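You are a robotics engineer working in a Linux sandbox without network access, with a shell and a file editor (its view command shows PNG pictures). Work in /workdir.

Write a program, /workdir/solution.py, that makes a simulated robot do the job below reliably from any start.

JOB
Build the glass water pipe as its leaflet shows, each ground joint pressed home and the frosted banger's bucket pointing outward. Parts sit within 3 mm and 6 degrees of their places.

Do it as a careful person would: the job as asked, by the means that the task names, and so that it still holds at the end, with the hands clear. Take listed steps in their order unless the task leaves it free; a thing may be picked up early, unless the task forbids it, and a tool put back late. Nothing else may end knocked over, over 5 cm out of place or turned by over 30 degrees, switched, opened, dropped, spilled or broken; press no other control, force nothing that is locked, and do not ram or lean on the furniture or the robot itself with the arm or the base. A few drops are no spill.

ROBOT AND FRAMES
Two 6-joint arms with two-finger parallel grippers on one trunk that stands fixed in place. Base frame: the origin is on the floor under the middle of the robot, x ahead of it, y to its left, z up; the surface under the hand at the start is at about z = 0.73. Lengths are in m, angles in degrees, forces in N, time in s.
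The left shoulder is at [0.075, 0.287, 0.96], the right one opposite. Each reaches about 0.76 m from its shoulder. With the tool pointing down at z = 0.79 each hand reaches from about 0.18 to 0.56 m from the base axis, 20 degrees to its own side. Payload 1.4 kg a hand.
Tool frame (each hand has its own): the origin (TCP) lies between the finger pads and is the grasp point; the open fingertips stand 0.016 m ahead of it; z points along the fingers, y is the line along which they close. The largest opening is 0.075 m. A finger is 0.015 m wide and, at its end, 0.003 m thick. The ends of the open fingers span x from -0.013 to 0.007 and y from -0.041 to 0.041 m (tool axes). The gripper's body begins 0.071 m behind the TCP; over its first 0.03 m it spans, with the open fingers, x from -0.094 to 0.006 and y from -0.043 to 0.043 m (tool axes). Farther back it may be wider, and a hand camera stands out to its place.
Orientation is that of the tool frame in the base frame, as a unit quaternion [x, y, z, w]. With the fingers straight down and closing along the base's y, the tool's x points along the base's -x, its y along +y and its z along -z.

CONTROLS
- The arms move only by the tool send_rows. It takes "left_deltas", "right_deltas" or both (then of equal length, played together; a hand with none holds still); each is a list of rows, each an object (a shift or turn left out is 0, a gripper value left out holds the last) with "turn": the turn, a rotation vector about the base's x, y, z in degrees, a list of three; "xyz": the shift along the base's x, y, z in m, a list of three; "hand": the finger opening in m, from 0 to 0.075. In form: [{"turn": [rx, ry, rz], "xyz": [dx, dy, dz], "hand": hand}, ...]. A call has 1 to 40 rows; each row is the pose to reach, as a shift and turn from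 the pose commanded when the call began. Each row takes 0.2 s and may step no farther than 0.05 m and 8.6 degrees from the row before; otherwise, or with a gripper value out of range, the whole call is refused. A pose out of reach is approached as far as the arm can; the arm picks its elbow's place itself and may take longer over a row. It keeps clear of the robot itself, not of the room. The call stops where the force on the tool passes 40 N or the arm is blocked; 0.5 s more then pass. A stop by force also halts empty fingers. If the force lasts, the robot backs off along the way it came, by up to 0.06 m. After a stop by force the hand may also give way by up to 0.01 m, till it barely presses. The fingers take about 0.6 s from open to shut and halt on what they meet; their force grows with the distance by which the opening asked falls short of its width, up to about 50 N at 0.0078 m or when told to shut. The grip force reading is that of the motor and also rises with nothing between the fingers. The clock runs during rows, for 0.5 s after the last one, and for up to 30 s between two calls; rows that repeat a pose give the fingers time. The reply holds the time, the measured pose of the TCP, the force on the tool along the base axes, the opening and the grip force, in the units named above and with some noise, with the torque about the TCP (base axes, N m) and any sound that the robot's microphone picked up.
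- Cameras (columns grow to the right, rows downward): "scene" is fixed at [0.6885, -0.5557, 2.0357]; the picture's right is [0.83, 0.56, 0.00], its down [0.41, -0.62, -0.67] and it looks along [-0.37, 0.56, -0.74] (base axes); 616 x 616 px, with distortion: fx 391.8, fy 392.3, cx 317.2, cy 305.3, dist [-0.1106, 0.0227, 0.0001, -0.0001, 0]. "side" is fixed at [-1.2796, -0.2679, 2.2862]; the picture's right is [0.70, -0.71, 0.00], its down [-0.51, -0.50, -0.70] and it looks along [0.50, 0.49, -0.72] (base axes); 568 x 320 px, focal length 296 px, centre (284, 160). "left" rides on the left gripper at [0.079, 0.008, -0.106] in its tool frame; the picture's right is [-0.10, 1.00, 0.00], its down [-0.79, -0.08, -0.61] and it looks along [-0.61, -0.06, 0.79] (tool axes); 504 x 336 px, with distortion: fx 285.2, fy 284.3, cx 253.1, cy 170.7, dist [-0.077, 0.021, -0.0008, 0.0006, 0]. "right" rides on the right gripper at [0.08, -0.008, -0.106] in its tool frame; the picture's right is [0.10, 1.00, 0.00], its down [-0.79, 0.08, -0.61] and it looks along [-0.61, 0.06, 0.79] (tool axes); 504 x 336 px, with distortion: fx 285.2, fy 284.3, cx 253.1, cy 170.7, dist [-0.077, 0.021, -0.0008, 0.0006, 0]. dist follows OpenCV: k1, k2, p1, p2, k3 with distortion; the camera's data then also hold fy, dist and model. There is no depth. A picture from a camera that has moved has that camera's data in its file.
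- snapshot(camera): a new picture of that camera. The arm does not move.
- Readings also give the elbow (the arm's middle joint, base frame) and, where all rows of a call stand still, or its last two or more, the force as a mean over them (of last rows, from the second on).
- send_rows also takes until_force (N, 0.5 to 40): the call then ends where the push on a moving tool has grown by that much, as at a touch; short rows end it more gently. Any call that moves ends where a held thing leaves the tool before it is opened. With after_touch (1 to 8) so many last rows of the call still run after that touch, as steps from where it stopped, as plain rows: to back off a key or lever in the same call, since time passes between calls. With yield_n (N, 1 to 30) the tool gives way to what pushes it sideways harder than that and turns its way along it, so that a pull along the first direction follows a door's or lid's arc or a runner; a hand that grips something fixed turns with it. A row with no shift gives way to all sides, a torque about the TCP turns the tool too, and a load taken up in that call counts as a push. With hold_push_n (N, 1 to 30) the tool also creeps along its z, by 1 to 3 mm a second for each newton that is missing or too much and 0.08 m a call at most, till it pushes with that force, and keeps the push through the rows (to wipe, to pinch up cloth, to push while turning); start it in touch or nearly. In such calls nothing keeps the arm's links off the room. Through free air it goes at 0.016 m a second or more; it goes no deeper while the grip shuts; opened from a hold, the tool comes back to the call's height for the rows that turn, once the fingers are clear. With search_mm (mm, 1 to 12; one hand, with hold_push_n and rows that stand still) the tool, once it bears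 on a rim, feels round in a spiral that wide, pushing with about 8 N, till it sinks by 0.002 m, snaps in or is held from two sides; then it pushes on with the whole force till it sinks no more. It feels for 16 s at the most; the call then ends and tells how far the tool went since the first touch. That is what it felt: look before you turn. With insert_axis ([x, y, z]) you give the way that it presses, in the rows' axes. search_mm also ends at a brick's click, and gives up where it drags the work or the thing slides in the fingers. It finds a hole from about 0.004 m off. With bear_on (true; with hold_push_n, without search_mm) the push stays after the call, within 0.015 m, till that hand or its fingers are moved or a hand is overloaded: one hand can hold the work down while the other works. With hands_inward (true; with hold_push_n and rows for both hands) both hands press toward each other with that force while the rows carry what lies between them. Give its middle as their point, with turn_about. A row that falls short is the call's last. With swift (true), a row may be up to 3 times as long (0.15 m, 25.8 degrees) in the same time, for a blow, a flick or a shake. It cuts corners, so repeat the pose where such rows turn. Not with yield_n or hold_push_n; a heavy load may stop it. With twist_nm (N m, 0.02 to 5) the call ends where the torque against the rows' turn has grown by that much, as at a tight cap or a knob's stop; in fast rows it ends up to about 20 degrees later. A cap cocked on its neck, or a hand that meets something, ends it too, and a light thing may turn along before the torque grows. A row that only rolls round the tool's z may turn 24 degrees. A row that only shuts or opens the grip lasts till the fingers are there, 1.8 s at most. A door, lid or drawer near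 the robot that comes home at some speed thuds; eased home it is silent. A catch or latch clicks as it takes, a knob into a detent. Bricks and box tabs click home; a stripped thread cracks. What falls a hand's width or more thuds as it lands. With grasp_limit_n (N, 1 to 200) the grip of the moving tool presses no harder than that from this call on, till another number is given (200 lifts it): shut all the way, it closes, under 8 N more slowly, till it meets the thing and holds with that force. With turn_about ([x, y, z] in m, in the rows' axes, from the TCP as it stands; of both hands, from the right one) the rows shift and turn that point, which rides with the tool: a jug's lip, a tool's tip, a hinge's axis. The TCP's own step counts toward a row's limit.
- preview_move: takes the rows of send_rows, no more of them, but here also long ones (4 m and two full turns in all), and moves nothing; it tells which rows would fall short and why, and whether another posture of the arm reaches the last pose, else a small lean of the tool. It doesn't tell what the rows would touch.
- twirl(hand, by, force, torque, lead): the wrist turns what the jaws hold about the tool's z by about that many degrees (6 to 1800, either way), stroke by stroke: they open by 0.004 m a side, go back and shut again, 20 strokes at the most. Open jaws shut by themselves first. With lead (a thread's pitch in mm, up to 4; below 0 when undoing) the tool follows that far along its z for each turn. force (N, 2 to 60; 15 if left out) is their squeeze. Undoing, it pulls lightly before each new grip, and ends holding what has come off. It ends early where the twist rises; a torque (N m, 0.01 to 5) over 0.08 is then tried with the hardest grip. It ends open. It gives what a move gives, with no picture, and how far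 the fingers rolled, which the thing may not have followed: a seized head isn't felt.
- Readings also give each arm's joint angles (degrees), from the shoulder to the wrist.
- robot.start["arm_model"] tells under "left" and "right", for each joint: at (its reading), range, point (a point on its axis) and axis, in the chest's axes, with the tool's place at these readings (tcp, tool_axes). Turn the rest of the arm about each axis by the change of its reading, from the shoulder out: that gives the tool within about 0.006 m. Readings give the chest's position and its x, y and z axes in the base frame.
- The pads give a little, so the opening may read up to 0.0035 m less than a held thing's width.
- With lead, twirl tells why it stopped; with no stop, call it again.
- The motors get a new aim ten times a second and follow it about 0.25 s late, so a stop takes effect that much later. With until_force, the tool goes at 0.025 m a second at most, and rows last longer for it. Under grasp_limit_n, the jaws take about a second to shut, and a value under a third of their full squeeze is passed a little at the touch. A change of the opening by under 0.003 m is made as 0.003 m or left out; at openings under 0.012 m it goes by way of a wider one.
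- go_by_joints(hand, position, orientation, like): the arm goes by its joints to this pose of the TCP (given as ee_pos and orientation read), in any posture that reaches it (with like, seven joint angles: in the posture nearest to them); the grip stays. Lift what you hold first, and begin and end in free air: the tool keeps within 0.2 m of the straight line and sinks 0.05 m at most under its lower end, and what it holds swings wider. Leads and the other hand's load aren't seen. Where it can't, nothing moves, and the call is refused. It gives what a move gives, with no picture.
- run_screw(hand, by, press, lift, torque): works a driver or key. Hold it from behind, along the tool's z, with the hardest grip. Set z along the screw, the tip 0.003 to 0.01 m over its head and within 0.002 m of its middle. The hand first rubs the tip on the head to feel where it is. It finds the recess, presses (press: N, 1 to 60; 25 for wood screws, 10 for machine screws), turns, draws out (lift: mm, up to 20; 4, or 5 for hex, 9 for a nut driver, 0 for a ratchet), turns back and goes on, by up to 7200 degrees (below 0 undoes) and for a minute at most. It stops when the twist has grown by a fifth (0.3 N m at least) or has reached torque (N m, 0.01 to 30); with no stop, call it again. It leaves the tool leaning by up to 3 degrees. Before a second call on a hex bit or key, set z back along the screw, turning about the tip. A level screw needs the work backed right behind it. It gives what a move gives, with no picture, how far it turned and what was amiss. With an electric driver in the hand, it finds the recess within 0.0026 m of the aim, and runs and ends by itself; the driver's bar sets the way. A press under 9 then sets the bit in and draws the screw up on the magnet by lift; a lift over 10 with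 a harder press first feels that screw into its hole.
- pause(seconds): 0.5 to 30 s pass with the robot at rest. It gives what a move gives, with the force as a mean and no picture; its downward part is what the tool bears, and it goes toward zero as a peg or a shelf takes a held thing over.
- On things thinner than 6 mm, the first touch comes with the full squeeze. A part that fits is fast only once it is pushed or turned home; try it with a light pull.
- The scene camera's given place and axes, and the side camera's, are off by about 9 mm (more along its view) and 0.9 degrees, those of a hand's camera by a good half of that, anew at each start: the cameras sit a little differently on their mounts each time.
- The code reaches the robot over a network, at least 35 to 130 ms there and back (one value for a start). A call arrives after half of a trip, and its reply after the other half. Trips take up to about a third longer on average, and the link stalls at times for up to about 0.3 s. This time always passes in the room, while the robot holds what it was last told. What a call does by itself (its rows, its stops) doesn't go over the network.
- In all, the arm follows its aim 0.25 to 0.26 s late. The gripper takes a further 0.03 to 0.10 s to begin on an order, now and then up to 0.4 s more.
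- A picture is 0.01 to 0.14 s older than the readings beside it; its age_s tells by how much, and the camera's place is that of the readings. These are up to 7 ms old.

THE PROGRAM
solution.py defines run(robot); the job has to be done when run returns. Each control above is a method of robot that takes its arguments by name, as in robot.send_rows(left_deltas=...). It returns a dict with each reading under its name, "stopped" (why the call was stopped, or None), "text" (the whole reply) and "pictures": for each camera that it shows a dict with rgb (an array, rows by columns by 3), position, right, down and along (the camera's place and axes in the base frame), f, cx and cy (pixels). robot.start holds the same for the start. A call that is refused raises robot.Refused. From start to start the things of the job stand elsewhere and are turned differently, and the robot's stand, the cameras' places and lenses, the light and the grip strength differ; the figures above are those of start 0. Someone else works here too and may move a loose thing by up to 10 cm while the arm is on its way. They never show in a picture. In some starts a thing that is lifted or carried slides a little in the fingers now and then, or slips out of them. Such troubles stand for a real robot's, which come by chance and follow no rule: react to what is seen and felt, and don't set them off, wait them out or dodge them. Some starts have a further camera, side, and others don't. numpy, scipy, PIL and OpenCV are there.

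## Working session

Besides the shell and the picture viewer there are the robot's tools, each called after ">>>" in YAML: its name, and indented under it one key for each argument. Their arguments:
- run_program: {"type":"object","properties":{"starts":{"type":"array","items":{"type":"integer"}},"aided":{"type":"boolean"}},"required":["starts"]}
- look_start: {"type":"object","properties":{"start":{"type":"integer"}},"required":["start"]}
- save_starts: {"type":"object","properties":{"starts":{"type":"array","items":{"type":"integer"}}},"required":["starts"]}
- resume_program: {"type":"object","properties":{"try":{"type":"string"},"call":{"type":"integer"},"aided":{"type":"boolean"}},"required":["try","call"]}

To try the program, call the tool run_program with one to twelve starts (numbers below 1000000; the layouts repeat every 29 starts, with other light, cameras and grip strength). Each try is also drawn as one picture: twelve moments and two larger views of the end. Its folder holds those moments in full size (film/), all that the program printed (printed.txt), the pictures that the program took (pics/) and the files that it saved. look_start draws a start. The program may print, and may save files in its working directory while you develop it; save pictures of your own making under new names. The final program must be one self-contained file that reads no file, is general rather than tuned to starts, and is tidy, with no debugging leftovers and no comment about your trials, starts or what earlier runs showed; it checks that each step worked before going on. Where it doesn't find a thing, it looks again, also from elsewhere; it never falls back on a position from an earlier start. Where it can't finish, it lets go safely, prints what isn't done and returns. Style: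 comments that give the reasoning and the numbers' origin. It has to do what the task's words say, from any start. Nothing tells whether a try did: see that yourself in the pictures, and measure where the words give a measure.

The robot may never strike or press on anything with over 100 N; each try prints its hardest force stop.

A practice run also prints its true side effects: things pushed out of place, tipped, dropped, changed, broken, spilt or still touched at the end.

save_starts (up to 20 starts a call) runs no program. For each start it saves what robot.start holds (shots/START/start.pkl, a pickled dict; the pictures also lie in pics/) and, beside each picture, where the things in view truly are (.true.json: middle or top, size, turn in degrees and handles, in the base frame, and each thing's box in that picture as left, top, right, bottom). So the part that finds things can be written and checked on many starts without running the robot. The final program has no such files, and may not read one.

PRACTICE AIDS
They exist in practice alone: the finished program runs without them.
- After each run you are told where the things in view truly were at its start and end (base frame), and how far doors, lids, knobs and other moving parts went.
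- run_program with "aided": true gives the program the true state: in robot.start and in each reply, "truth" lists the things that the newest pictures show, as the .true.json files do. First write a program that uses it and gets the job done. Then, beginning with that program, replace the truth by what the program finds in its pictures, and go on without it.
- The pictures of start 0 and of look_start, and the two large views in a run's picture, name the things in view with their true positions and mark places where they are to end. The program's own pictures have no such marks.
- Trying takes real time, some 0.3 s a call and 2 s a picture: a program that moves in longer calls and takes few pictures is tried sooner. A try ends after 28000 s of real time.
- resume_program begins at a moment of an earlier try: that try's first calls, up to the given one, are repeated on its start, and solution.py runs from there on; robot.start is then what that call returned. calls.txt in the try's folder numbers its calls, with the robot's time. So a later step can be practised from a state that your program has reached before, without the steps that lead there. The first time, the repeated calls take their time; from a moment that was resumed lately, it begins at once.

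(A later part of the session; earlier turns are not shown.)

```bash
cd /workdir; cat src/60_motion.py classic.py devrec.py e5.py mk.sh
```

```text
# ----------------------------------------------------------------------------- moving and looking

class Hands:
    """The robot's controls in terms of true tool poses."""

    def __init__(self, robot, world):
        self.robot, self.world, self.aim = robot, world, {}
        self.note(robot.start)
        for arm in world.arms.values():
            self.aim[arm] = arm.read
            arm.reported_mount = inverse(arm.read) @ self.reported_camera(robot.start["pictures"][arm.name])

    @staticmethod
    def reported_camera(picture):
        axes = Rotation.from_matrix(np.c_[picture["right"], picture["down"], picture["along"]]).as_matrix()
        return frame(picture["position"], axes)

    def note(self, reply):
        self.reply = reply
        for arm in self.world.arms.values():
            arm.set_read(frame(reply[arm.name + "_ee_pos"],
                               Rotation.from_quat(reply[arm.name + "_orientation"]).as_matrix()))
            arm.opening = reply[arm.name + "_opening"]
        return reply

    def force(self, arm):
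        return np.array(self.reply[arm.name + "_contact_force"])

    def picture(self, arm):
        picture = self.robot.snapshot(camera=arm.name)["pictures"][arm.name]
        arm.set_read(self.reported_camera(picture) @ inverse(arm.reported_mount))
        self.world.age(arm)
        return View(arm, picture)

    def play(self, aims, openings=None, **options):
        """Send each arm through its list of commanded poses, a row each."""
        openings = openings or {}
        for first in range(0, max(map(len, aims.values())), 40):
            count = min(40, max(map(len, aims.values())) - first)
            rows, last = {}, {}
            for arm, poses in aims.items():
                poses = [poses[min(first + k, len(poses) - 1)] for k in range(count)]
                start, last[arm] = self.aim[arm], poses[-1]
                extra = {"hand": float(openings[arm])} if arm in openings else {}
                rows[arm.name + "_deltas"] = [
                    dict(extra, xyz=(pose - start)[:3, 3].tolist(),
                         turn=(rotvec_of(pose[:3, :3] @ start[:3, :3].T) / DEG).tolist()) for pose in poses]
            reply = self.note(self.robot.send_rows(**rows, **options))
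            for arm in aims:
                self.aim[arm] = arm.read if reply["stopped"] else last[arm]
            if reply["stopped"]:
                break
        return reply

    def steps(self, arm, poses, stride=0.045, swivel=8 * DEG):
        """Rows along straight lines through these true poses."""
        rows, at = [], self.aim[arm]
        for pose in poses:
            goal = arm.reading_at(pose)
            distance, angle = apart(at, goal)
            count = int(max(1, np.ceil(distance / stride), np.ceil(angle / swivel)))
            rows += [blend(at, goal, (k + 1) / count) for k in range(count)]
            at = goal
        return rows

    def move(self, arm, *poses, opening=None, stride=0.045, **options):
        rows = self.steps(arm, poses, stride)
        return self.play({arm: rows + rows[-1:]}, None if opening is None else {arm: opening}, **options)

    def settle(self, arm, pose, within=0.8 * MM, tries=3):
        """Friction leaves the tool short of its command: add what is missing until it is there."""
        for _ in range(tries):
            goal, aim = arm.reading_at(pose), self.aim[arm]
            miss, twist = (goal - arm.read)[:3, 3], rotvec_of(goal[:3, :3] @ arm.read[:3, :3].T)
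            if np.linalg.norm(miss * (1, 1, 0.5)) < within and np.linalg.norm(twist) < 1.2 * DEG:
                break
            goal = frame(aim[:3, 3] + miss, turn(0.7 * twist) @ aim[:3, :3])
            count = int(max(1, np.ceil(np.linalg.norm(miss) / 0.02), np.ceil(np.linalg.norm(twist) / (6 * DEG))))
            self.play({arm: [blend(aim, goal, (k + 1) / count) for k in range(count)]})

    def grip(self, arm, opening, **options):
        return self.play({arm: [self.aim[arm]] * 2}, {arm: opening}, **options)


class ClassicView(Lens):
    """bootstrap edge finder: bamboo by hue, plate and fingers by darkness, the rest by colour step"""
    def __init__(s,arm,picture):
        super().__init__(arm,picture)
        f=s.f=cv2.GaussianBlur(s.rgb.astype('f'),(0,0),.6);s.lum=f.mean(2);s.white=np.percentile(s.lum,80)
        grey=f[(s.lum>np.percentile(s.lum,65))];w=np.median(grey/grey.mean(1,keepdims=True),0);w=np.clip(w,.85,1.15);g=(f/w).astype('f')
        s.Y=np.clip((g[...,0]-g[...,2])/(g.sum(2)+30)*5,0,1.1);s.Yl=g[...,0]-g[...,2]
    def edges(s,u,n,looks,L):
        t=np.arange(-L-3,L+3.01,.5);uv=u[:,None]+n[:,None]*t[:,None];N=len(u)
        lum=sample(s.lum,uv);dark=-np.clip(lum/s.white,.36,.7)*3
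        isb=(looks==BAMBOO)[:,None];F=np.where(isb,sample(s.Y,uv),dark);Fl=np.where(isb,sample(s.Yl,uv),-lum)
        D=F[:,:-10]-F[:,10:];gr=np.maximum(Fl[:,:-1]-Fl[:,1:],0)
        other=~np.isin(looks,(BAMBOO,PLATE,ROBOT))
        if other.any():
            c=sample(s.f,uv);g=np.linalg.norm(c[:,2:]-c[:,:-2],axis=2)/s.white;g=np.c_[g,g[:,-1]]
            gr[other]=g[other]**2;D[other]=np.minimum(g[other,4:-5]*12,3)
        j=(D*(1-.3*abs(t[5:-5])/L)).argmax(1);ok=D[np.arange(N),j]>.4
        idx=j[:,None]+np.arange(10);w=np.take_along_axis(gr,idx,1)**2
        w[other]*=np.exp(-(np.arange(10)-4.)**2/4)
        d=(w*(t[idx]+.25)).sum(1)/(w.sum(1)+1e-9)+np.where(other,.25,0)
        return d,ok&s.inside(u+n*d[:,None],1)
# ---- development recorder (not part of the final program)
import pickle,time,zlib
REC=[]
def snapshot_state(world):
    return dict(arms={s:dict(errors=a.errors.copy(),read=a.read.copy(),opening=a.opening) for s,a in world.arms.items()},
        bodies={n:(None if b.parent is None else b.parent.name,None if b.local is None else b.local.copy()) for n,b in world.bodies.items()})
class Spy:
    def __init__(s,robot): s._r=robot;s.start=robot.start;s.Refused=robot.Refused;s.truth={};s.see(robot.start);s.n=0;s.world=None;s.tag='';s.clock=0
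    def see(s,r):
        if r.get('truth') is not None: s.last_truth=r['truth']
        for t in r.get('truth') or []:
            n=t['name']
            s.truth[n]=t
    def __getattr__(s,name):
        f=getattr(s._r,name)
        def g(**k):
            before=None if s.world is None else snapshot_state(s.world)
            r=f(**k);s.see(r);s.n+=1;s.clock=r.get('clock',s.clock)
            e=dict(n=s.n,call=name,args=k,tag=s.tag,before=before,r={a:b for a,b in r.items() if a not in('pictures',)})
            if r.get('pictures'): e['pics']={c:{a:(b if a!='rgb' else cv2.imencode('.png',b)[1].tobytes()) for a,b in p.items()} for c,p in r['pictures'].items()}
            REC.append(e);return r
        return g
    def save(s):
        st={a:b for a,b in s.start.items() if a!='pictures'}
        pics={c:{a:(b if a!='rgb' else cv2.imencode('.png',b)[1].tobytes()) for a,b in p.items()} for c,p in s.start.get('pictures',{}).items() if c in('left','right')}
        pickle.dump(dict(start=st,pics=pics,rec=REC,end=None if s.world is None else snapshot_state(s.world)),open('rec.pkl','wb'))
def brief(r):
    keys=('clock','left_','right_','chest','head','left ','right ')
    return ' | '.join(l for l in r['text'].split('\n') if not l.startswith(keys))
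View=ClassicView
GRIP={"long downstem":69,"small ash catcher":66,"short downstem":53,"round bowl":42,"bowl lid":22,"first diffuser":40,"second diffuser":40,"blue chamber":67,"green chamber":67,"straight mouthpiece":70,"reclaim catcher":56,"frosted banger":44,"banger liner":35,"bubble cap":34}
def setup(robot):
    w=World();H=Hands(robot,w);robot.world=w
    def put(b,n,z=TABLE_Z):
        t=robot.truth[n];w.put(b,None,upright((*t['centre'][:2],z),(t['yaw']+90)*DEG),[.4*MM,.4*MM,0,0,0,.3*DEG])
    for s,a in w.arms.items():
        H.move(a,frame((.36,.2*s,1.0),tool_axes(-.3*s,.05)))
    vs={s:H.picture(a) for s,a in w.arms.items()}
    put(w.base,'pipe base');put(w.racks[1],'first bamboo rack');put(w.racks[-1],'second bamboo rack')
    for n in SLOTS: w.put(w.bodies[n],w.racks[SLOTS[n][0]],slot_pose(n),[0]*6)
    for s,a in w.arms.items():
        print(w.fit([(vs[s],[a])],(40,30,20,10,5,3)));look(H,a,vs[s],(40,30,20,10,5,3))
    return w,H
def look(H,a,v=None,reaches=(14,8,4,3)):
    w=H.world;v=v or H.picture(a);p0=a.pose
    q,c=w.fit([(v,[w.base,*w.racks.values()])],reaches)
    print('   look',a.name,{k[1].name:(int(x),y) for k,(x,y) in q.items()},'chi %.1f'%c,'moved',np.round((a.pose-p0)[:3,3]*1e3,1));return v
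def run(robot):
    robot=Spy(robot)
    try: main(robot)
    finally: robot.save()
def pick(H,n,pitch=30,yaw=None,force=25):
    w=H.world;b=w.bodies[n];s=SLOTS[n][0];a=w.arms[s]
    c=np.array([0,-.046 if 'frosted' in n else 0,GRIP[n]*MM]);p=carry(b.pose,c)
    yaw=heading(p-(.06,.3*s,0)) if yaw is None else yaw
    if 'frosted' in n: yaw=heading(b.pose[:3,1])+0; yaw=heading(b.pose[:3,0])+s*-1.2
    op=min(.075,2*b.solids[-1].r.max()+.02)
    G=lambda:frame(carry(b.pose,c),tool_axes(yaw,pitch*DEG))
    H.move(a,shifted(G(),(0,0,.12)),opening=op);H.move(a,shifted(G(),(0,0,.045)));look(H,a);H.settle(a,shifted(G(),(0,0,.045)))
    H.move(a,G(),stride=.015);H.settle(a,G());look(H,a)
    r=H.grip(a,0,grasp_limit_n=force);look(H,a);print(n,'grip',a.opening,r[a.name+'_finger_force'],brief(r),np.round((inverse(a.pose)@b.pose@frame(c))[:3,3]*1e3,1))
    w.put(b,a,inverse(a.pose)@b.pose,[0]*6)
    r=H.move(a,shifted(a.pose,(0,0,.05)),stride=.015);print('  lift',brief(r),H.force(a));look(H,a);tell(H,b)
    return a,b
def tell(H,b):
    t=H.robot.truth.get(b.name if 'diffuser' not in b.name else 'honeycomb diffuser');mid=carry(b.pose,b.solids[0].middle)
    ts=[t for t in H.robot.last_truth if t['name']==(b.name if 'diffuser' not in b.name else 'honeycomb diffuser')]
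    if ts:
        t=min(ts,key=lambda t:np.linalg.norm(t['centre']-mid));print('   truth',b.name,t['centre'],'tilt',t['tilt'],'yaw',t['yaw'],t['foot_top_z'],'est-true',np.round((mid-t['centre'])*1e3,1),'est tilt %.1f'%(np.arccos(b.pose[2,2])/DEG))
def main(robot):
    w,H=setup(robot)
    for n in("long downstem","small ash catcher","green chamber","short downstem","round bowl","first diffuser","bowl lid","reclaim catcher","straight mouthpiece","frosted banger","banger liner","bubble cap"):
        robot.tag=n;s=SLOTS[n][0];o=w.arms[-s];b=w.bodies[n]
        a,b=pick(H,n);home=w.racks[s].pose@slot_pose(n);rel=inverse(b.local)
        up=shifted(a.pose,(0,0,.09));H.move(a,up)
        # show it to the other camera
        spot=np.array([.38,.03*s,1.0]);axes=tool_axes(-.2*s,30*DEG);tip=axes@b.local[:3,3]+axes@b.local[:3,:3]@b.solids[0].middle*.8
        H.move(a,frame(spot-tip,axes));robot.tag='own '+n;H.picture(a)
        oa=tool_axes(s*1.0,45*DEG);cam=frame((0,0,0),oa)@o.mount;d=cam[:3,:3]@unit(np.array([0,-.36,1]))
        H.move(o,frame(spot-.20*d-cam[:3,3],oa));robot.tag='show '+n;H.picture(o)
        H.move(o,frame(spot-.135*d-cam[:3,3],oa));H.picture(o);H.move(o,frame(spot-.20*d-cam[:3,3],oa),frame((.33,-.25*s,1.02),tool_axes(0,.3)))
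        robot.tag='back '+n
        H.move(a,up,shifted(home@rel,(0,0,.04)));look(H,a);home=w.racks[s].pose@slot_pose(n);H.settle(a,shifted(home@rel,(0,0,.035)));look(H,a);tell(H,b)
        r=H.move(a,shifted(home@rel,(0,0,-.003)),stride=.008,until_force=8);print('  back',brief(r),H.force(a),np.round((b.pose-home)[:3,3]*1e3,1))
        H.grip(a,min(.075,a.opening+.02));w.put(b,w.racks[s],slot_pose(n),[0]*6);H.move(a,shifted(a.pose,(0,0,.06)));look(H,a);tell(H,b);H.move(a,shifted(a.pose,(0,0,.06)))
#!/bin/bash
# development build: library + recorder + a script
cat src/[0-6]*.py classic.py devrec.py "$@" > solution.py; python3 -c "import ast;ast.parse(open('solution.py').read())"
```

```bash
cd /workdir; cat > /tmp/t.py <<'EOF'
exec(open('/tmp/lib.py').read())
for s in (1,-1):
  for yaw,pitch,k in [(1.1,70,.2),(1.1,70,.17),(1.15,75,.17),(1.2,70,.17),(1.2,70,.16)]:
    spot=np.array([.40,.03*s,1.0]);axes=tool_axes(-.2*s,30*DEG)
    hold=frame(spot+(0,0,.03),axes)
    mount=nudge(np.array(MOUNT[-s]))
    oa=tool_axes(s*yaw,pitch*DEG);cam=frame((0,0,0),oa)@mount;d=cam[:3,:3]@unit(np.array([0,-.25,1]))
    ob=frame(spot-k*d-cam[:3,3],oa)
    p,r,_=hand_spheres(s,.03);q,r2,_=hand_spheres(-s,.075)
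    D=np.linalg.norm(carry(hold,p)[:,None]-carry(ob,q)[None],axis=2)-r[:,None]-r2
    print(s,yaw,pitch,k,np.round(ob[:3,3],3),round(reach_margin(-s,ob)/DEG),round(reach_margin(s,hold)/DEG),D.min().round(3),np.linalg.norm(carry(ob,q)[:,:2]-spot[:2],axis=1).min().round(3),d.round(2))
EOF
cat src/[0-6]*.py > /tmp/lib.py; python3 /tmp/t.py
```

```text
1 1.1 70 0.2 [ 0.367 -0.035  1.026] 45 23 0.034 0.067 [0.42 0.91 0.06]
1 1.1 70 0.17 [ 0.38  -0.008  1.028] 50 23 0.012 0.044 [0.42 0.91 0.06]
1 1.15 75 0.17 [ 0.381 -0.011  1.024] 45 23 0.018 0.046 [0.37 0.92 0.15]
1 1.2 70 0.17 [ 0.384 -0.009  1.028] 49 23 0.012 0.044 [0.33 0.94 0.06]
1 1.2 70 0.16 [0.387 0.    1.029] 48 23 0.004 0.039 [0.33 0.94 0.06]
-1 1.1 70 0.2 [0.368 0.034 1.025] 45 23 0.034 0.066 [ 0.42 -0.91  0.06]
-1 1.1 70 0.17 [0.38  0.007 1.027] 50 23 0.011 0.044 [ 0.42 -0.91  0.06]
-1 1.15 75 0.17 [0.381 0.01  1.024] 45 23 0.018 0.045 [ 0.37 -0.92  0.15]
-1 1.2 70 0.17 [0.384 0.009 1.027] 49 23 0.011 0.044 [ 0.33 -0.94  0.06]
-1 1.2 70 0.16 [ 3.870e-01 -1.000e-03  1.028e+00] 48 23 0.003 0.039 [ 0.33 -0.94  0.06]
```

```bash
cd /workdir; python3 - <<'EOF'
s=open('e5.py').read()
s=s.replace("spot=np.array([.38,.03*s,1.0])","spot=np.array([.40,.03*s,1.0])")
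s=s.replace("oa=tool_axes(s*1.0,45*DEG);cam=frame((0,0,0),oa)@o.mount;d=cam[:3,:3]@unit(np.array([0,-.36,1]))","oa=tool_axes(s*1.15,75*DEG);cam=frame((0,0,0),oa)@o.mount;d=cam[:3,:3]@unit(np.array([0,-.25,1]))")
s=s.replace("H.move(o,frame(spot-.20*d-cam[:3,3],oa));robot.tag='show '+n;H.picture(o)","H.move(o,frame(spot-.24*d-cam[:3,3],oa),opening=.075);robot.tag='show '+n;H.picture(o)")
s=s.replace("H.move(o,frame(spot-.135*d-cam[:3,3],oa));H.picture(o);H.move(o,frame(spot-.20*d-cam[:3,3],oa),","H.move(o,frame(spot-.18*d-cam[:3,3],oa));H.picture(o);H.move(o,frame(spot-.24*d-cam[:3,3],oa),")
s=s.replace("        # show it to the other camera","        H.move(o,frame((.33,-.25*s,1.02),tool_axes(0,.3)))")
open('e5.py','w').write(s)
EOF
./mk.sh e5.py
```

```text
(no output)
```

>>> run_program:
  starts: [10]
  aided: true

```text
start 10: the program ran to its end; ended at 438 s after 415 calls; force stops 0; side effects: none; picture: runs/009_start10/film.png
truly, at the start (base frame, m): honeycomb diffuser middle [0.422, 0.194, 0.757], turned -85.0 degrees; honeycomb diffuser middle [0.451, -0.303, 0.757], turned -88.0 degrees; banger liner middle [0.445, -0.167, 0.752], turned -88.0 degrees; bubble cap middle [0.448, -0.235, 0.771], turned -88.0 degrees; bowl lid middle [0.416, 0.261, 0.764], turned -85.0 degrees; long downstem middle [0.546, 0.205, 0.774], turned -85.0 degrees; reclaim catcher middle [0.569, -0.162, 0.771], turned -88.0 degrees; blue chamber middle [0.575, -0.298, 0.778], turned -88.0 degrees; small ash catcher middle [0.539, 0.273, 0.777], turned -85.0 degrees; frosted banger middle [0.508, -0.19, 0.765], turned -88.0 degrees; short downstem middle [0.484, 0.199, 0.766], turned -85.0 degrees; green chamber middle [0.533, 0.34, 0.778],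 turned -85.0 degrees; round bowl middle [0.478, 0.267, 0.762], turned -85.0 degrees; straight mouthpiece middle [0.572, -0.23, 0.787], turned -88.0 degrees; first bamboo rack middle [0.478, 0.267, 0.744], turned -85.0 degrees; second bamboo rack middle [0.51, -0.233, 0.744], turned -88.0 degrees
truly, at the end (base frame, m): honeycomb diffuser middle [0.411, 0.199, 0.76], turned -84.0 degrees; honeycomb diffuser middle [0.451, -0.303, 0.757], turned -88.0 degrees; banger liner middle [0.44, -0.168, 0.768], turned -88.0 degrees; bubble cap middle [0.449, -0.236, 0.771], turned -88.0 degrees; bowl lid middle [0.414, 0.262, 0.764], turned -86.0 degrees; long downstem middle [0.516, 0.211, 0.769], turned -109.0 degrees; reclaim catcher middle [0.569, -0.162, 0.771], turned -87.0 degrees; blue chamber middle [0.575, -0.298, 0.778], turned -88.0 degrees; small ash catcher middle [0.539, 0.273, 0.777], turned -84.0 degrees; frosted banger middle [0.51, -0.189, 0.765], turned -83.0 degrees; short downstem middle [0.483, 0.198, 0.767], turned -93.0 degrees; green chamber middle [0.532, 0.34, 0.778], turned -86.0 degrees; round bowl middle [0.476, 0.267, 0.762], turned -85.0 degrees; straight mouthpiece middle [0.571, -0.231, 0.787], turned -87.0 degrees; second bamboo rack middle [0.51, -0.233, 0.744], turned -88.0 degrees; pipe base middle [0.498, 0.02, 0.772], turned -90.0 degrees
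[0.51, -0.189, 0.765] tilt 0 yaw -83.0 [0.738, 0.793] est-true [-2.9 23.5 -9. ] est tilt 0.0
   look right {'base': (131, 144), 'left rack': (5, 5), 'right rack': (63, 65)} chi 5.3 moved [-0.2 -2.5 -1.1]
   look right {'base': (83, 103), 'right rack': (80, 82)} chi 6.3 moved [0.6 1.7 1.1]
   look right {'base': (118, 140), 'right rack': (74, 74)} chi 0.7 moved [0.3 0.1 0.3]
banger liner grip 0.0268 21.7  [10.9 -1.4  0.4]
  lift  [-0.5  0.2 -2.6]
   look right {'base': (149, 165), 'left rack': (4, 4), 'right rack': (37, 38)} chi 8.7 moved [-0.9 -2.1 -1.7]
   truth banger liner [0.44, -0.169, 0.792] tilt 4 yaw -87.0 [0.773, 0.812] est-true [-3.1 -1.6  1.7] est tilt 0.9
   look right {'base': (163, 178), 'left rack': (5, 5), 'right rack': (29, 30)} chi 2.4 moved [-0.5 -0.8 -0.7]
   look right {'base': (145, 175), 'right rack': (40, 42)} chi 1.1 moved [-0.2 -0.6 -0.5]
   truth banger liner [0.448, -0.167, 0.785] tilt 5 yaw -88.0 [0.765, 0.805] est-true [-3.7 -1.6  1. ] est tilt 0.2
  back stopped in row 4 (right hand): the force on the tool changed by as much as was asked; the commanded pose now lies on the row's line, as far along as the tool got [-0.1 -0.3  0.3] [ 1.   0.6 24.5]
   look right {'base': (140, 155), 'left rack': (6, 6), 'right rack': (53, 53)} chi 2.1 moved [-1. -0. -1.]
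   truth banger liner [0.44, -0.168, 0.768] tilt 56 yaw -87.0 [0.745, 0.79] est-true [  5.    0.  -15.5] est tilt 0.0
   look right {'base': (64, 73), 'right rack': (81, 89)} chi 2.0 moved [-0.1  1.8 -0.1]
   look right {'base': (35, 48), 'right rack': (109, 119)} chi 4.1 moved [ 0.5 -1.6  0.6]
   look right {'base': (40, 51), 'right rack': (118, 127)} chi 0.4 moved [-0.2  0.3 -0.1]
bubble cap grip 0.0255 22.5  [-1.4  0.9 -0.6]
  lift  [-0.5 -0.5 -1. ]
   look right {'base': (62, 71), 'right rack': (90, 101)} chi 1.7 moved [-0.5  0.4 -0.7]
   truth bubble cap [0.444, -0.237, 0.815] tilt 1 yaw -88.0 [0.795, 0.835] est-true [-0.6  0.6  0.3] est tilt 1.2
   look right {'base': (63, 71), 'right rack': (89, 101)} chi 1.2 moved [-0.2  1.5 -0.2]
   look right {'base': (50, 67), 'right rack': (97, 107)} chi 0.2 moved [-0.   0.3 -0. ]
   truth bubble cap [0.447, -0.237, 0.805] tilt 1 yaw -88.0 [0.784, 0.825] est-true [-0.6  0.3 -0.3] est tilt 0.2
  back  [-0.4  0.3  3.1] [ 0.9  1.1 -1.1]
   look right {'base': (61, 70), 'right rack': (80, 90)} chi 3.4 moved [-0.  -1.3 -0.6]
   truth bubble cap [0.449, -0.236, 0.771] tilt 0 yaw -88.0 [0.751, 0.791] est-true [-1.5 -0.   0. ] est tilt 0.0
```

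```bash
cd /workdir; grep -v "look " runs/009_start10/printed.txt | cut -c1-190 | head -90
```

```text
({(<<run_path>.ClassicView object at 0x7fae77a1e510>, <<run_path>.Arm object at 0x7fae77a1e120>): (np.int64(76), 107)}, np.float64(1.7709003651210433))
({(<<run_path>.ClassicView object at 0x7fae77771310>, <<run_path>.Arm object at 0x7fae782c3c50>): (np.int64(82), 107)}, np.float64(0.5933844770801808))
long downstem grip 0.022 23.9  [-0.2 -1.2 -3.5]
  lift  [ 4.2 -0.4 -1.1]
   truth long downstem [0.544, 0.206, 0.818] tilt 1 yaw -82.0 [0.777, 0.859] est-true [-1.2 -0.1  0.2] est tilt 0.7
   truth long downstem [0.548, 0.206, 0.809] tilt 2 yaw -82.0 [0.768, 0.85] est-true [-1.  -1.4 -0.3] est tilt 0.2
  back stopped in row 5 (left hand): the force on the tool changed by as much as was asked; the commanded pose now lies on the row's line, as far along as the tool got [-0.9  0.  -0.2] [ 2.8
   truth long downstem [0.512, 0.219, 0.768] tilt 83 yaw -93.0 [0.748, 0.788] est-true [ 33.6 -14.2   6.5] est tilt 0.0
small ash catcher grip 0.0363 22.0  [ 0.4 -0.7 -0.7]
  lift  [-3.3  0.  -1.2]
   truth small ash catcher [0.533, 0.275, 0.818] tilt 1 yaw -84.0 [0.778, 0.858] est-true [-0.1 -0.9  0.1] est tilt 1.8
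   truth small ash catcher [0.541, 0.273, 0.812] tilt 1 yaw -84.0 [0.772, 0.852] est-true [ 0.  -0.2 -0.1] est tilt 0.3
  back  [0.2 0.1 1.1] [-1.4 -1.2 -0.5]
   truth small ash catcher [0.539, 0.273, 0.777] tilt 0 yaw -84.0 [0.738, 0.817] est-true [ 0.7 -0.4  0.5] est tilt 0.0
green chamber grip 0.048 22.6  [ 0.1 -0.  -1.5]
  lift  [-0.5 -0.4 -2.3]
   truth green chamber [0.527, 0.341, 0.819] tilt 1 yaw -85.0 [0.777, 0.86] est-true [ 0.  -0.4 -0.3] est tilt 2.0
   truth green chamber [0.534, 0.34, 0.813] tilt 1 yaw -85.0 [0.772, 0.854] est-true [ 0.5 -0.1 -0.1] est tilt 0.0
  back  [0.5 0.  1. ] [-2.9  1.1 -0.7]
   truth green chamber [0.532, 0.341, 0.778] tilt 0 yaw -85.0 [0.738, 0.819] est-true [ 1.7 -0.6  0.5] est tilt 0.0
short downstem grip 0.0218 22.8  [11.   2.1 -5.2]
  lift  [-0.4  0.4 -0.1]
   truth short downstem [0.48, 0.2, 0.808] tilt 4 yaw -88.0 [0.775, 0.841] est-true [-3.1  2.1  1. ] est tilt 1.9
   truth short downstem [0.488, 0.198, 0.799] tilt 3 yaw -88.0 [0.766, 0.833] est-true [-2.9  2.1  1.2] est tilt 0.3
  back stopped in row 5 (left hand): the force on the tool changed by as much as was asked; the commanded pose now lies on the row's line, as far along as the tool got [-2.2 -0.5  0. ] [ 7.2
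   truth short downstem [0.483, 0.198, 0.767] tilt 8 yaw -93.0 [0.733, 0.801] est-true [ 0.8  1.4 -0.5] est tilt 0.0
round bowl grip 0.0308 22.8  [-1.3  0.5 -1. ]
  lift  [-0.2  0.7 -1.4]
   truth round bowl [0.471, 0.267, 0.806] tilt 2 yaw -85.0 [0.78, 0.831] est-true [ 0.6  0.3 -0.1] est tilt 2.1
   truth round bowl [0.478, 0.266, 0.797] tilt 0 yaw -85.0 [0.772, 0.821] est-true [ 1.3  0.7 -0.1] est tilt 0.0
  back  [0.7 0.  1.2] [-1.3  0.6  0.1]
   truth round bowl [0.477, 0.267, 0.762] tilt 0 yaw -84.0 [0.738, 0.787] est-true [0.8 0.1 0.5] est tilt 0.0
first diffuser grip 0.0119 23.0  [ 3.9  1.7 -1.2]
  lift  [ 0.7  0.  -0.8]
   truth first diffuser [0.416, 0.195, 0.803] tilt 1 yaw -83.0 [0.78, 0.827] est-true [0.3 1.4 0.8] est tilt 2.0
   truth first diffuser [0.422, 0.193, 0.791] tilt 1 yaw -83.0 [0.767, 0.815] est-true [0.8 1.7 0.3] est tilt 0.2
  back stopped in row 3 (left hand): the force on the tool changed by as much as was asked; the commanded pose now lies on the row's line, as far along as the tool got [0.7 0.  0.4] [ 1.3  1
   truth first diffuser [0.411, 0.199, 0.76] tilt 37 yaw -84.0 [0.73, 0.789] est-true [10.9 -5.1 -2.5] est tilt 0.0
bowl lid grip 0.011 0.0 stopped in row 1 (left hand): the held thing left the tool; the commanded pose is now the measured one [12.9 -0.5 -3.8]
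  lift  [-0.6 -0.3 -0.4]
   truth bowl lid [0.414, 0.262, 0.764] tilt 0 yaw -86.0 [0.751, 0.778] est-true [-4.  -0.2 46. ] est tilt 1.4
   truth bowl lid [0.414, 0.262, 0.764] tilt 0 yaw -86.0 [0.751, 0.778] est-true [ 1.3 -1.1 34.1] est tilt 0.3
  back  [ 1.  -0.5  0.7] [ 1.2 -1.  -0.6]
   truth bowl lid [0.414, 0.262, 0.764] tilt 0 yaw -86.0 [0.751, 0.778] est-true [ 1.8 -0.3  0.5] est tilt 0.0
reclaim catcher grip 0.0275 22.1  [ 0.7 -1.8  1.2]
  lift  [-3.  -2.2 -0.3]
   truth reclaim catcher [0.563, -0.163, 0.813] tilt 2 yaw -88.0 [0.779, 0.847] est-true [ 0.7 -0.4 -0.5] est tilt 0.6
   truth reclaim catcher [0.568, -0.162, 0.807] tilt 2 yaw -89.0 [0.773, 0.841] est-true [ 1.1 -1.  -0.6] est tilt 0.2
  back  [-0.9 -0.9  0.2] [ 0.4  1.5 -0.7]
   truth reclaim catcher [0.569, -0.162, 0.771] tilt 0 yaw -88.0 [0.738, 0.805] est-true [ 0.3 -0.9  0.5] est tilt 0.0
straight mouthpiece grip 0.0367 23.1  [ 0.7 -2.1 -1.1]
  lift  [ 0.4  0.  -1.5]
   truth straight mouthpiece [0.564, -0.231, 0.824] tilt 1 yaw -88.0 [0.774, 0.874] est-true [-0.7 -0.6 -0.6] est tilt 1.1
   truth straight mouthpiece [0.573, -0.23, 0.823] tilt 1 yaw -88.0 [0.773, 0.873] est-true [-0.5 -0.2 -0.1] est tilt 0.1
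  back  [ 0.4 -0.6  1.4] [-2.4  2.  -0.8]
   truth straight mouthpiece [0.571, -0.231, 0.787] tilt 0 yaw -88.0 [0.738, 0.837] est-true [0.9 0.2 0.5] est tilt 0.0
frosted banger grip 0.0288 22.7  [ 0.   1.2 -1.3]
  lift  [-0.5  0.7 -1.7]
   truth frosted banger [0.502, -0.189, 0.806] tilt 1 yaw -82.0 [0.779, 0.834] est-true [-3.1 23.8 -9.1] est tilt 0.9
   truth frosted banger [0.51, -0.189, 0.799] tilt 0 yaw -83.0 [0.771, 0.826] est-true [-2.5 24.1 -9.6] est tilt 0.4
  back  [-0.3 -0.9  2.7] [-0.7  1.7 -1.4]
   truth frosted banger [0.51, -0.189, 0.765] tilt 0 yaw -83.0 [0.738, 0.793] est-true [-2.9 23.5 -9. ] est tilt 0.0
banger liner grip 0.0268 21.7  [10.9 -1.4  0.4]
  lift  [-0.5  0.2 -2.6]
   truth banger liner [0.44, -0.169, 0.792] tilt 4 yaw -87.0 [0.773, 0.812] est-true [-3.1 -1.6  1.7] est tilt 0.9
   truth banger liner [0.448, -0.167, 0.785] tilt 5 yaw -88.0 [0.765, 0.805] est-true [-3.7 -1.6  1. ] est tilt 0.2
  back stopped in row 4 (right hand): the force on the tool changed by as much as was asked; the commanded pose now lies on the row's line, as far along as the tool got [-0.1 -0.3  0.3] [ 1.
   truth banger liner [0.44, -0.168, 0.768] tilt 56 yaw -87.0 [0.745, 0.79] est-true [  5.    0.  -15.5] est tilt 0.0
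bubble cap grip 0.0255 22.5  [-1.4  0.9 -0.6]
  lift  [-0.5 -0.5 -1. ]
   truth bubble cap [0.444, -0.237, 0.815] tilt 1 yaw -88.0 [0.795, 0.835] est-true [-0.6  0.6  0.3] est tilt 1.2
   truth bubble cap [0.447, -0.237, 0.805] tilt 1 yaw -88.0 [0.784, 0.825] est-true [-0.6  0.3 -0.3] est tilt 0.2
  back  [-0.4  0.3  3.1] [ 0.9  1.1 -1.1]
   truth bubble cap [0.449, -0.236, 0.771] tilt 0 yaw -88.0 [0.751, 0.791] est-true [-1.5 -0.   0. ] est tilt 0.0
```

```bash
cd /workdir; cat > devload.py <<'EOF'
import pickle,sys,glob,os,subprocess
_src=''.join(open(f).read() for f in sorted(glob.glob('/workdir/src/[0-9]*.py')))
exec(compile(_src,'lib','exec'));exec(open('/workdir/classic.py').read())
from mont import mont
def load(run):
    p=glob.glob('/workdir/runs/%03d_*/rec.pkl'%run)[0] if isinstance(run,int) else run
    return pickle.load(open(p,'rb'))
def pic(e):
    c,p=next(iter(e['pics'].items()));p=dict(p);p['rgb']=cv2.imdecode(np.frombuffer(p['rgb'],np.uint8),1);return c,p
def restore(w,st):
    for s,a in w.arms.items():
        d=st['arms'][s];a.errors=d['errors'].copy();a.opening=d['opening'];a.set_read(d['read'])
    nodes={n.name:n for n in w.nodes}
    for n,(p,l) in st['bodies'].items():
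        if n in w.bodies: w.bodies[n].parent=None if p is None else nodes[p];w.bodies[n].local=l
EOF
cat > /tmp/t.py <<'EOF'
from devload import *
R=load(9);E=[e for e in R['rec'] if e['call']=='snapshot' and e['tag'].startswith('show')]
ims=[pic(e)[1]['rgb'][:230,150:370] for e in E[1::2]]
mont(ims,6,'/tmp/a.png',1.3,True,[e['tag'][5:] for e in E[1::2]])
EOF
cat mont.py; PYTHONPATH=. python3 /tmp/t.py
```

```text
import sys,cv2,numpy as np
def mont(ims,cols,out='/tmp/a.png',scale=1,flip=False,labels=None):
    ims=[cv2.imread(i) if isinstance(i,str) else i for i in ims]
    if flip: ims=[np.ascontiguousarray(i[::-1,::-1]) for i in ims]
    if scale!=1: ims=[cv2.resize(i,None,fx=scale,fy=scale,interpolation=cv2.INTER_CUBIC if scale>1 else cv2.INTER_AREA) for i in ims]
    h=max(i.shape[0] for i in ims);w=max(i.shape[1] for i in ims);rows=-(-len(ims)//cols)
    W=np.zeros((rows*h,cols*w,3),np.uint8)
    for k,i in enumerate(ims):
        y,x=(k//cols)*h,(k%cols)*w;W[y:y+i.shape[0],x:x+i.shape[1]]=i
        if labels is not None: cv2.putText(W,str(labels[k]),(x+3,y+14),0,.45,(0,255,255),1,cv2.LINE_AA)
    cv2.imwrite(out,W)
if __name__=='__main__':
    import os
    f=sys.argv[4:];mont(f,int(sys.argv[1]),scale=float(sys.argv[2]),flip=int(sys.argv[3]),labels=[os.path.basename(x) for x in f])Traceback (most recent call last):
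  File "/tmp/t.py", line 1, in <module>
    from devload import *
  File "/workdir/devload.py", line 3, in <module>
    exec(compile(_src,'lib','exec'));exec(open('/workdir/classic.py').read())
    ~~~~^^^^^^^^^^^^^^^^^^^^^^^^^^^^
  File "lib", line 2, in <module>
    _src=''.join(open(f).read() for f in sorted(glob.glob('/workdir/src/[0-9]*.py')))
    ^^^^^^^^^^
ModuleNotFoundError: No module named 'cv2'
```

View /tmp/a.png

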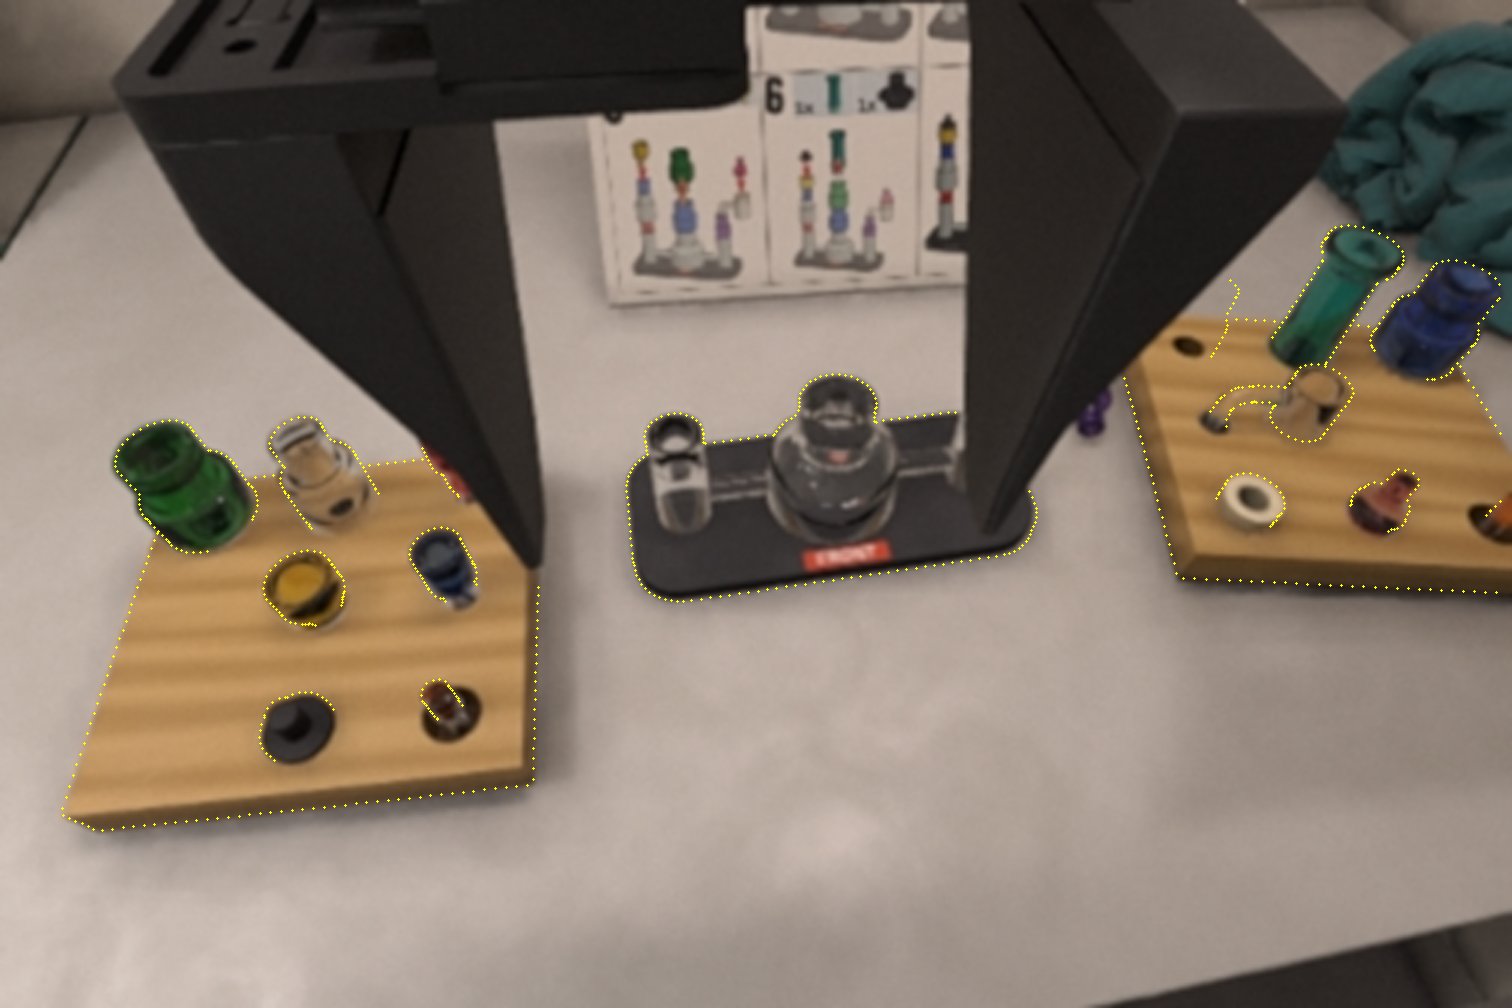

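```bash
cd /workdir; echo $PYTHONPATH; cat > py <<'EOF'
#!/bin/bash
PYTHONPATH=$PYTHONPATH:/workdir exec python3 "$@"
EOF
chmod +x py; ./py /tmp/t.py
```

```text
(no output)
```

View /tmp/a.png

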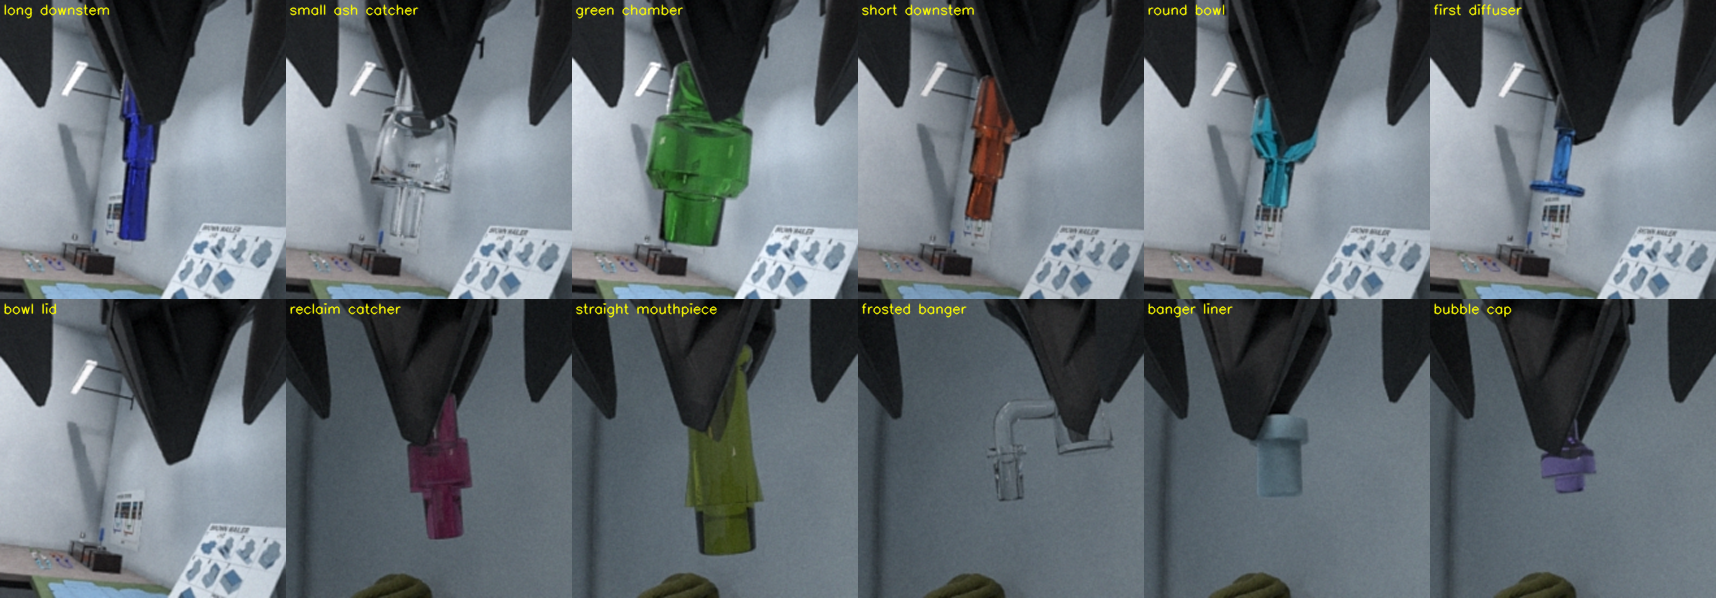

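```bash
cd /workdir; grep "back" runs/009_start10/printed.txt | cut -c160- | grep .; cat > /tmp/t.py <<'EOF'
from devload import *
R=load(9);w=World()
E=[e for e in R['rec'] if e['call']=='snapshot' and e['tag'].startswith('show')][1::2]
ims=[];S=6
for e in E:
    n=e['tag'][5:]
    if n=='bowl lid':continue
    restore(w,e['before']);c,p=pic(e);a=w.arms[1 if c=='left' else -1];v=Lens(a,p);b=w.bodies[n]
    ts=[t for t in e['r']['truth'] if t['name'].split()[-1]==n.split()[-1] and t['centre'][2]>.9][0]
    print(n,ts['centre'],ts['tilt'],ts['size'],np.round((carry(b.pose,b.solids[0].middle)-ts['centre'])*1e3,1))
    cam=a.camera;z=b.pose[:3,2];o=b.pose[:3,3];r=unit(np.cross(o-cam[:3,3],z))
    X,Z=np.meshgrid(np.arange(-35*S,35*S)/S,np.arange(85*S,-10*S,-1)/S)
    P=o+X[...,None]*MM*r+Z[...,None]*MM*z
    uv=v.project(cam,P.reshape(-1,3)).reshape(*X.shape,2).astype('f')
    im=cv2.remap(p['rgb'][...,::-1].copy(),uv[...,0],uv[...,1],cv2.INTER_CUBIC)
    im=np.clip(im.astype('f')*200/np.percentile(im,90),0,255).astype('u1')
    for zz in range(0,85,10):
        cv2.line(im,(0,(85-zz)*S),(25,(85-zz)*S),(0,255,255),1);cv2.putText(im,str(zz),(26,(85-zz)*S+4),0,.4,(0,255,255))
    for xx in range(-30,31,10): cv2.line(im,((35+xx)*S,95*S-20),((35+xx)*S,95*S),(0,255,255),1)
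    ims.append((n,im))
mont([i for n,i in ims[:6]],3,'/tmp/a.png',1,False,[n for n,i in ims[:6]])
mont([i for n,i in ims[6:]],3,'/tmp/b.png',1,False,[n for n,i in ims[6:]])
EOF
python3 /tmp/t.py
```

```text
tool got [-0.9  0.  -0.2] [ 2.8 -1.4 24.1]
tool got [-2.2 -0.5  0. ] [ 7.2  0.  25.2]
tool got [0.7 0.  0.4] [ 1.3  1.  24.9]
 tool got [-0.1 -0.3  0.3] [ 1.   0.6 24.5]
long downstem [0.4, 0.033, 1.002] 1 [0.024, 0.024, 0.081] [-0.2 -0.9  3.2]
small ash catcher [0.396, 0.036, 1.004] 1 [0.038, 0.038, 0.079] [ 1.3 -1.8  3.2]
green chamber [0.393, 0.034, 1.002] 1 [0.049, 0.047, 0.081] [ 1.6 -0.8  2.9]
short downstem [0.396, 0.03, 1.003] 5 [0.024, 0.024, 0.065] [-2.2  1.1  2.8]
round bowl [0.394, 0.031, 1.001] 1 [0.032, 0.032, 0.049] [ 1.5 -0.1  1.9]
first diffuser [0.392, 0.029, 1.004] 1 [0.026, 0.026, 0.047] [2.3 0.6 2.2]
reclaim catcher [0.393, -0.03, 0.995] 3 [0.03, 0.03, 0.067] [0.3 2.7 2.1]
straight mouthpiece [0.396, -0.031, 1.003] 3 [0.041, 0.039, 0.099] [-0.9  4.   2.5]
frosted banger [0.377, -0.048, 1.005] 1 [0.069, 0.03, 0.055] [17.3 19.1 -4.8]
banger liner [0.401, -0.03, 0.997] 3 [0.03, 0.03, 0.037] [-4.7  2.3  3. ]
bubble cap [0.402, -0.036, 1.0] 1 [0.027, 0.027, 0.04] [-1.6  5.2  2.3]
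```

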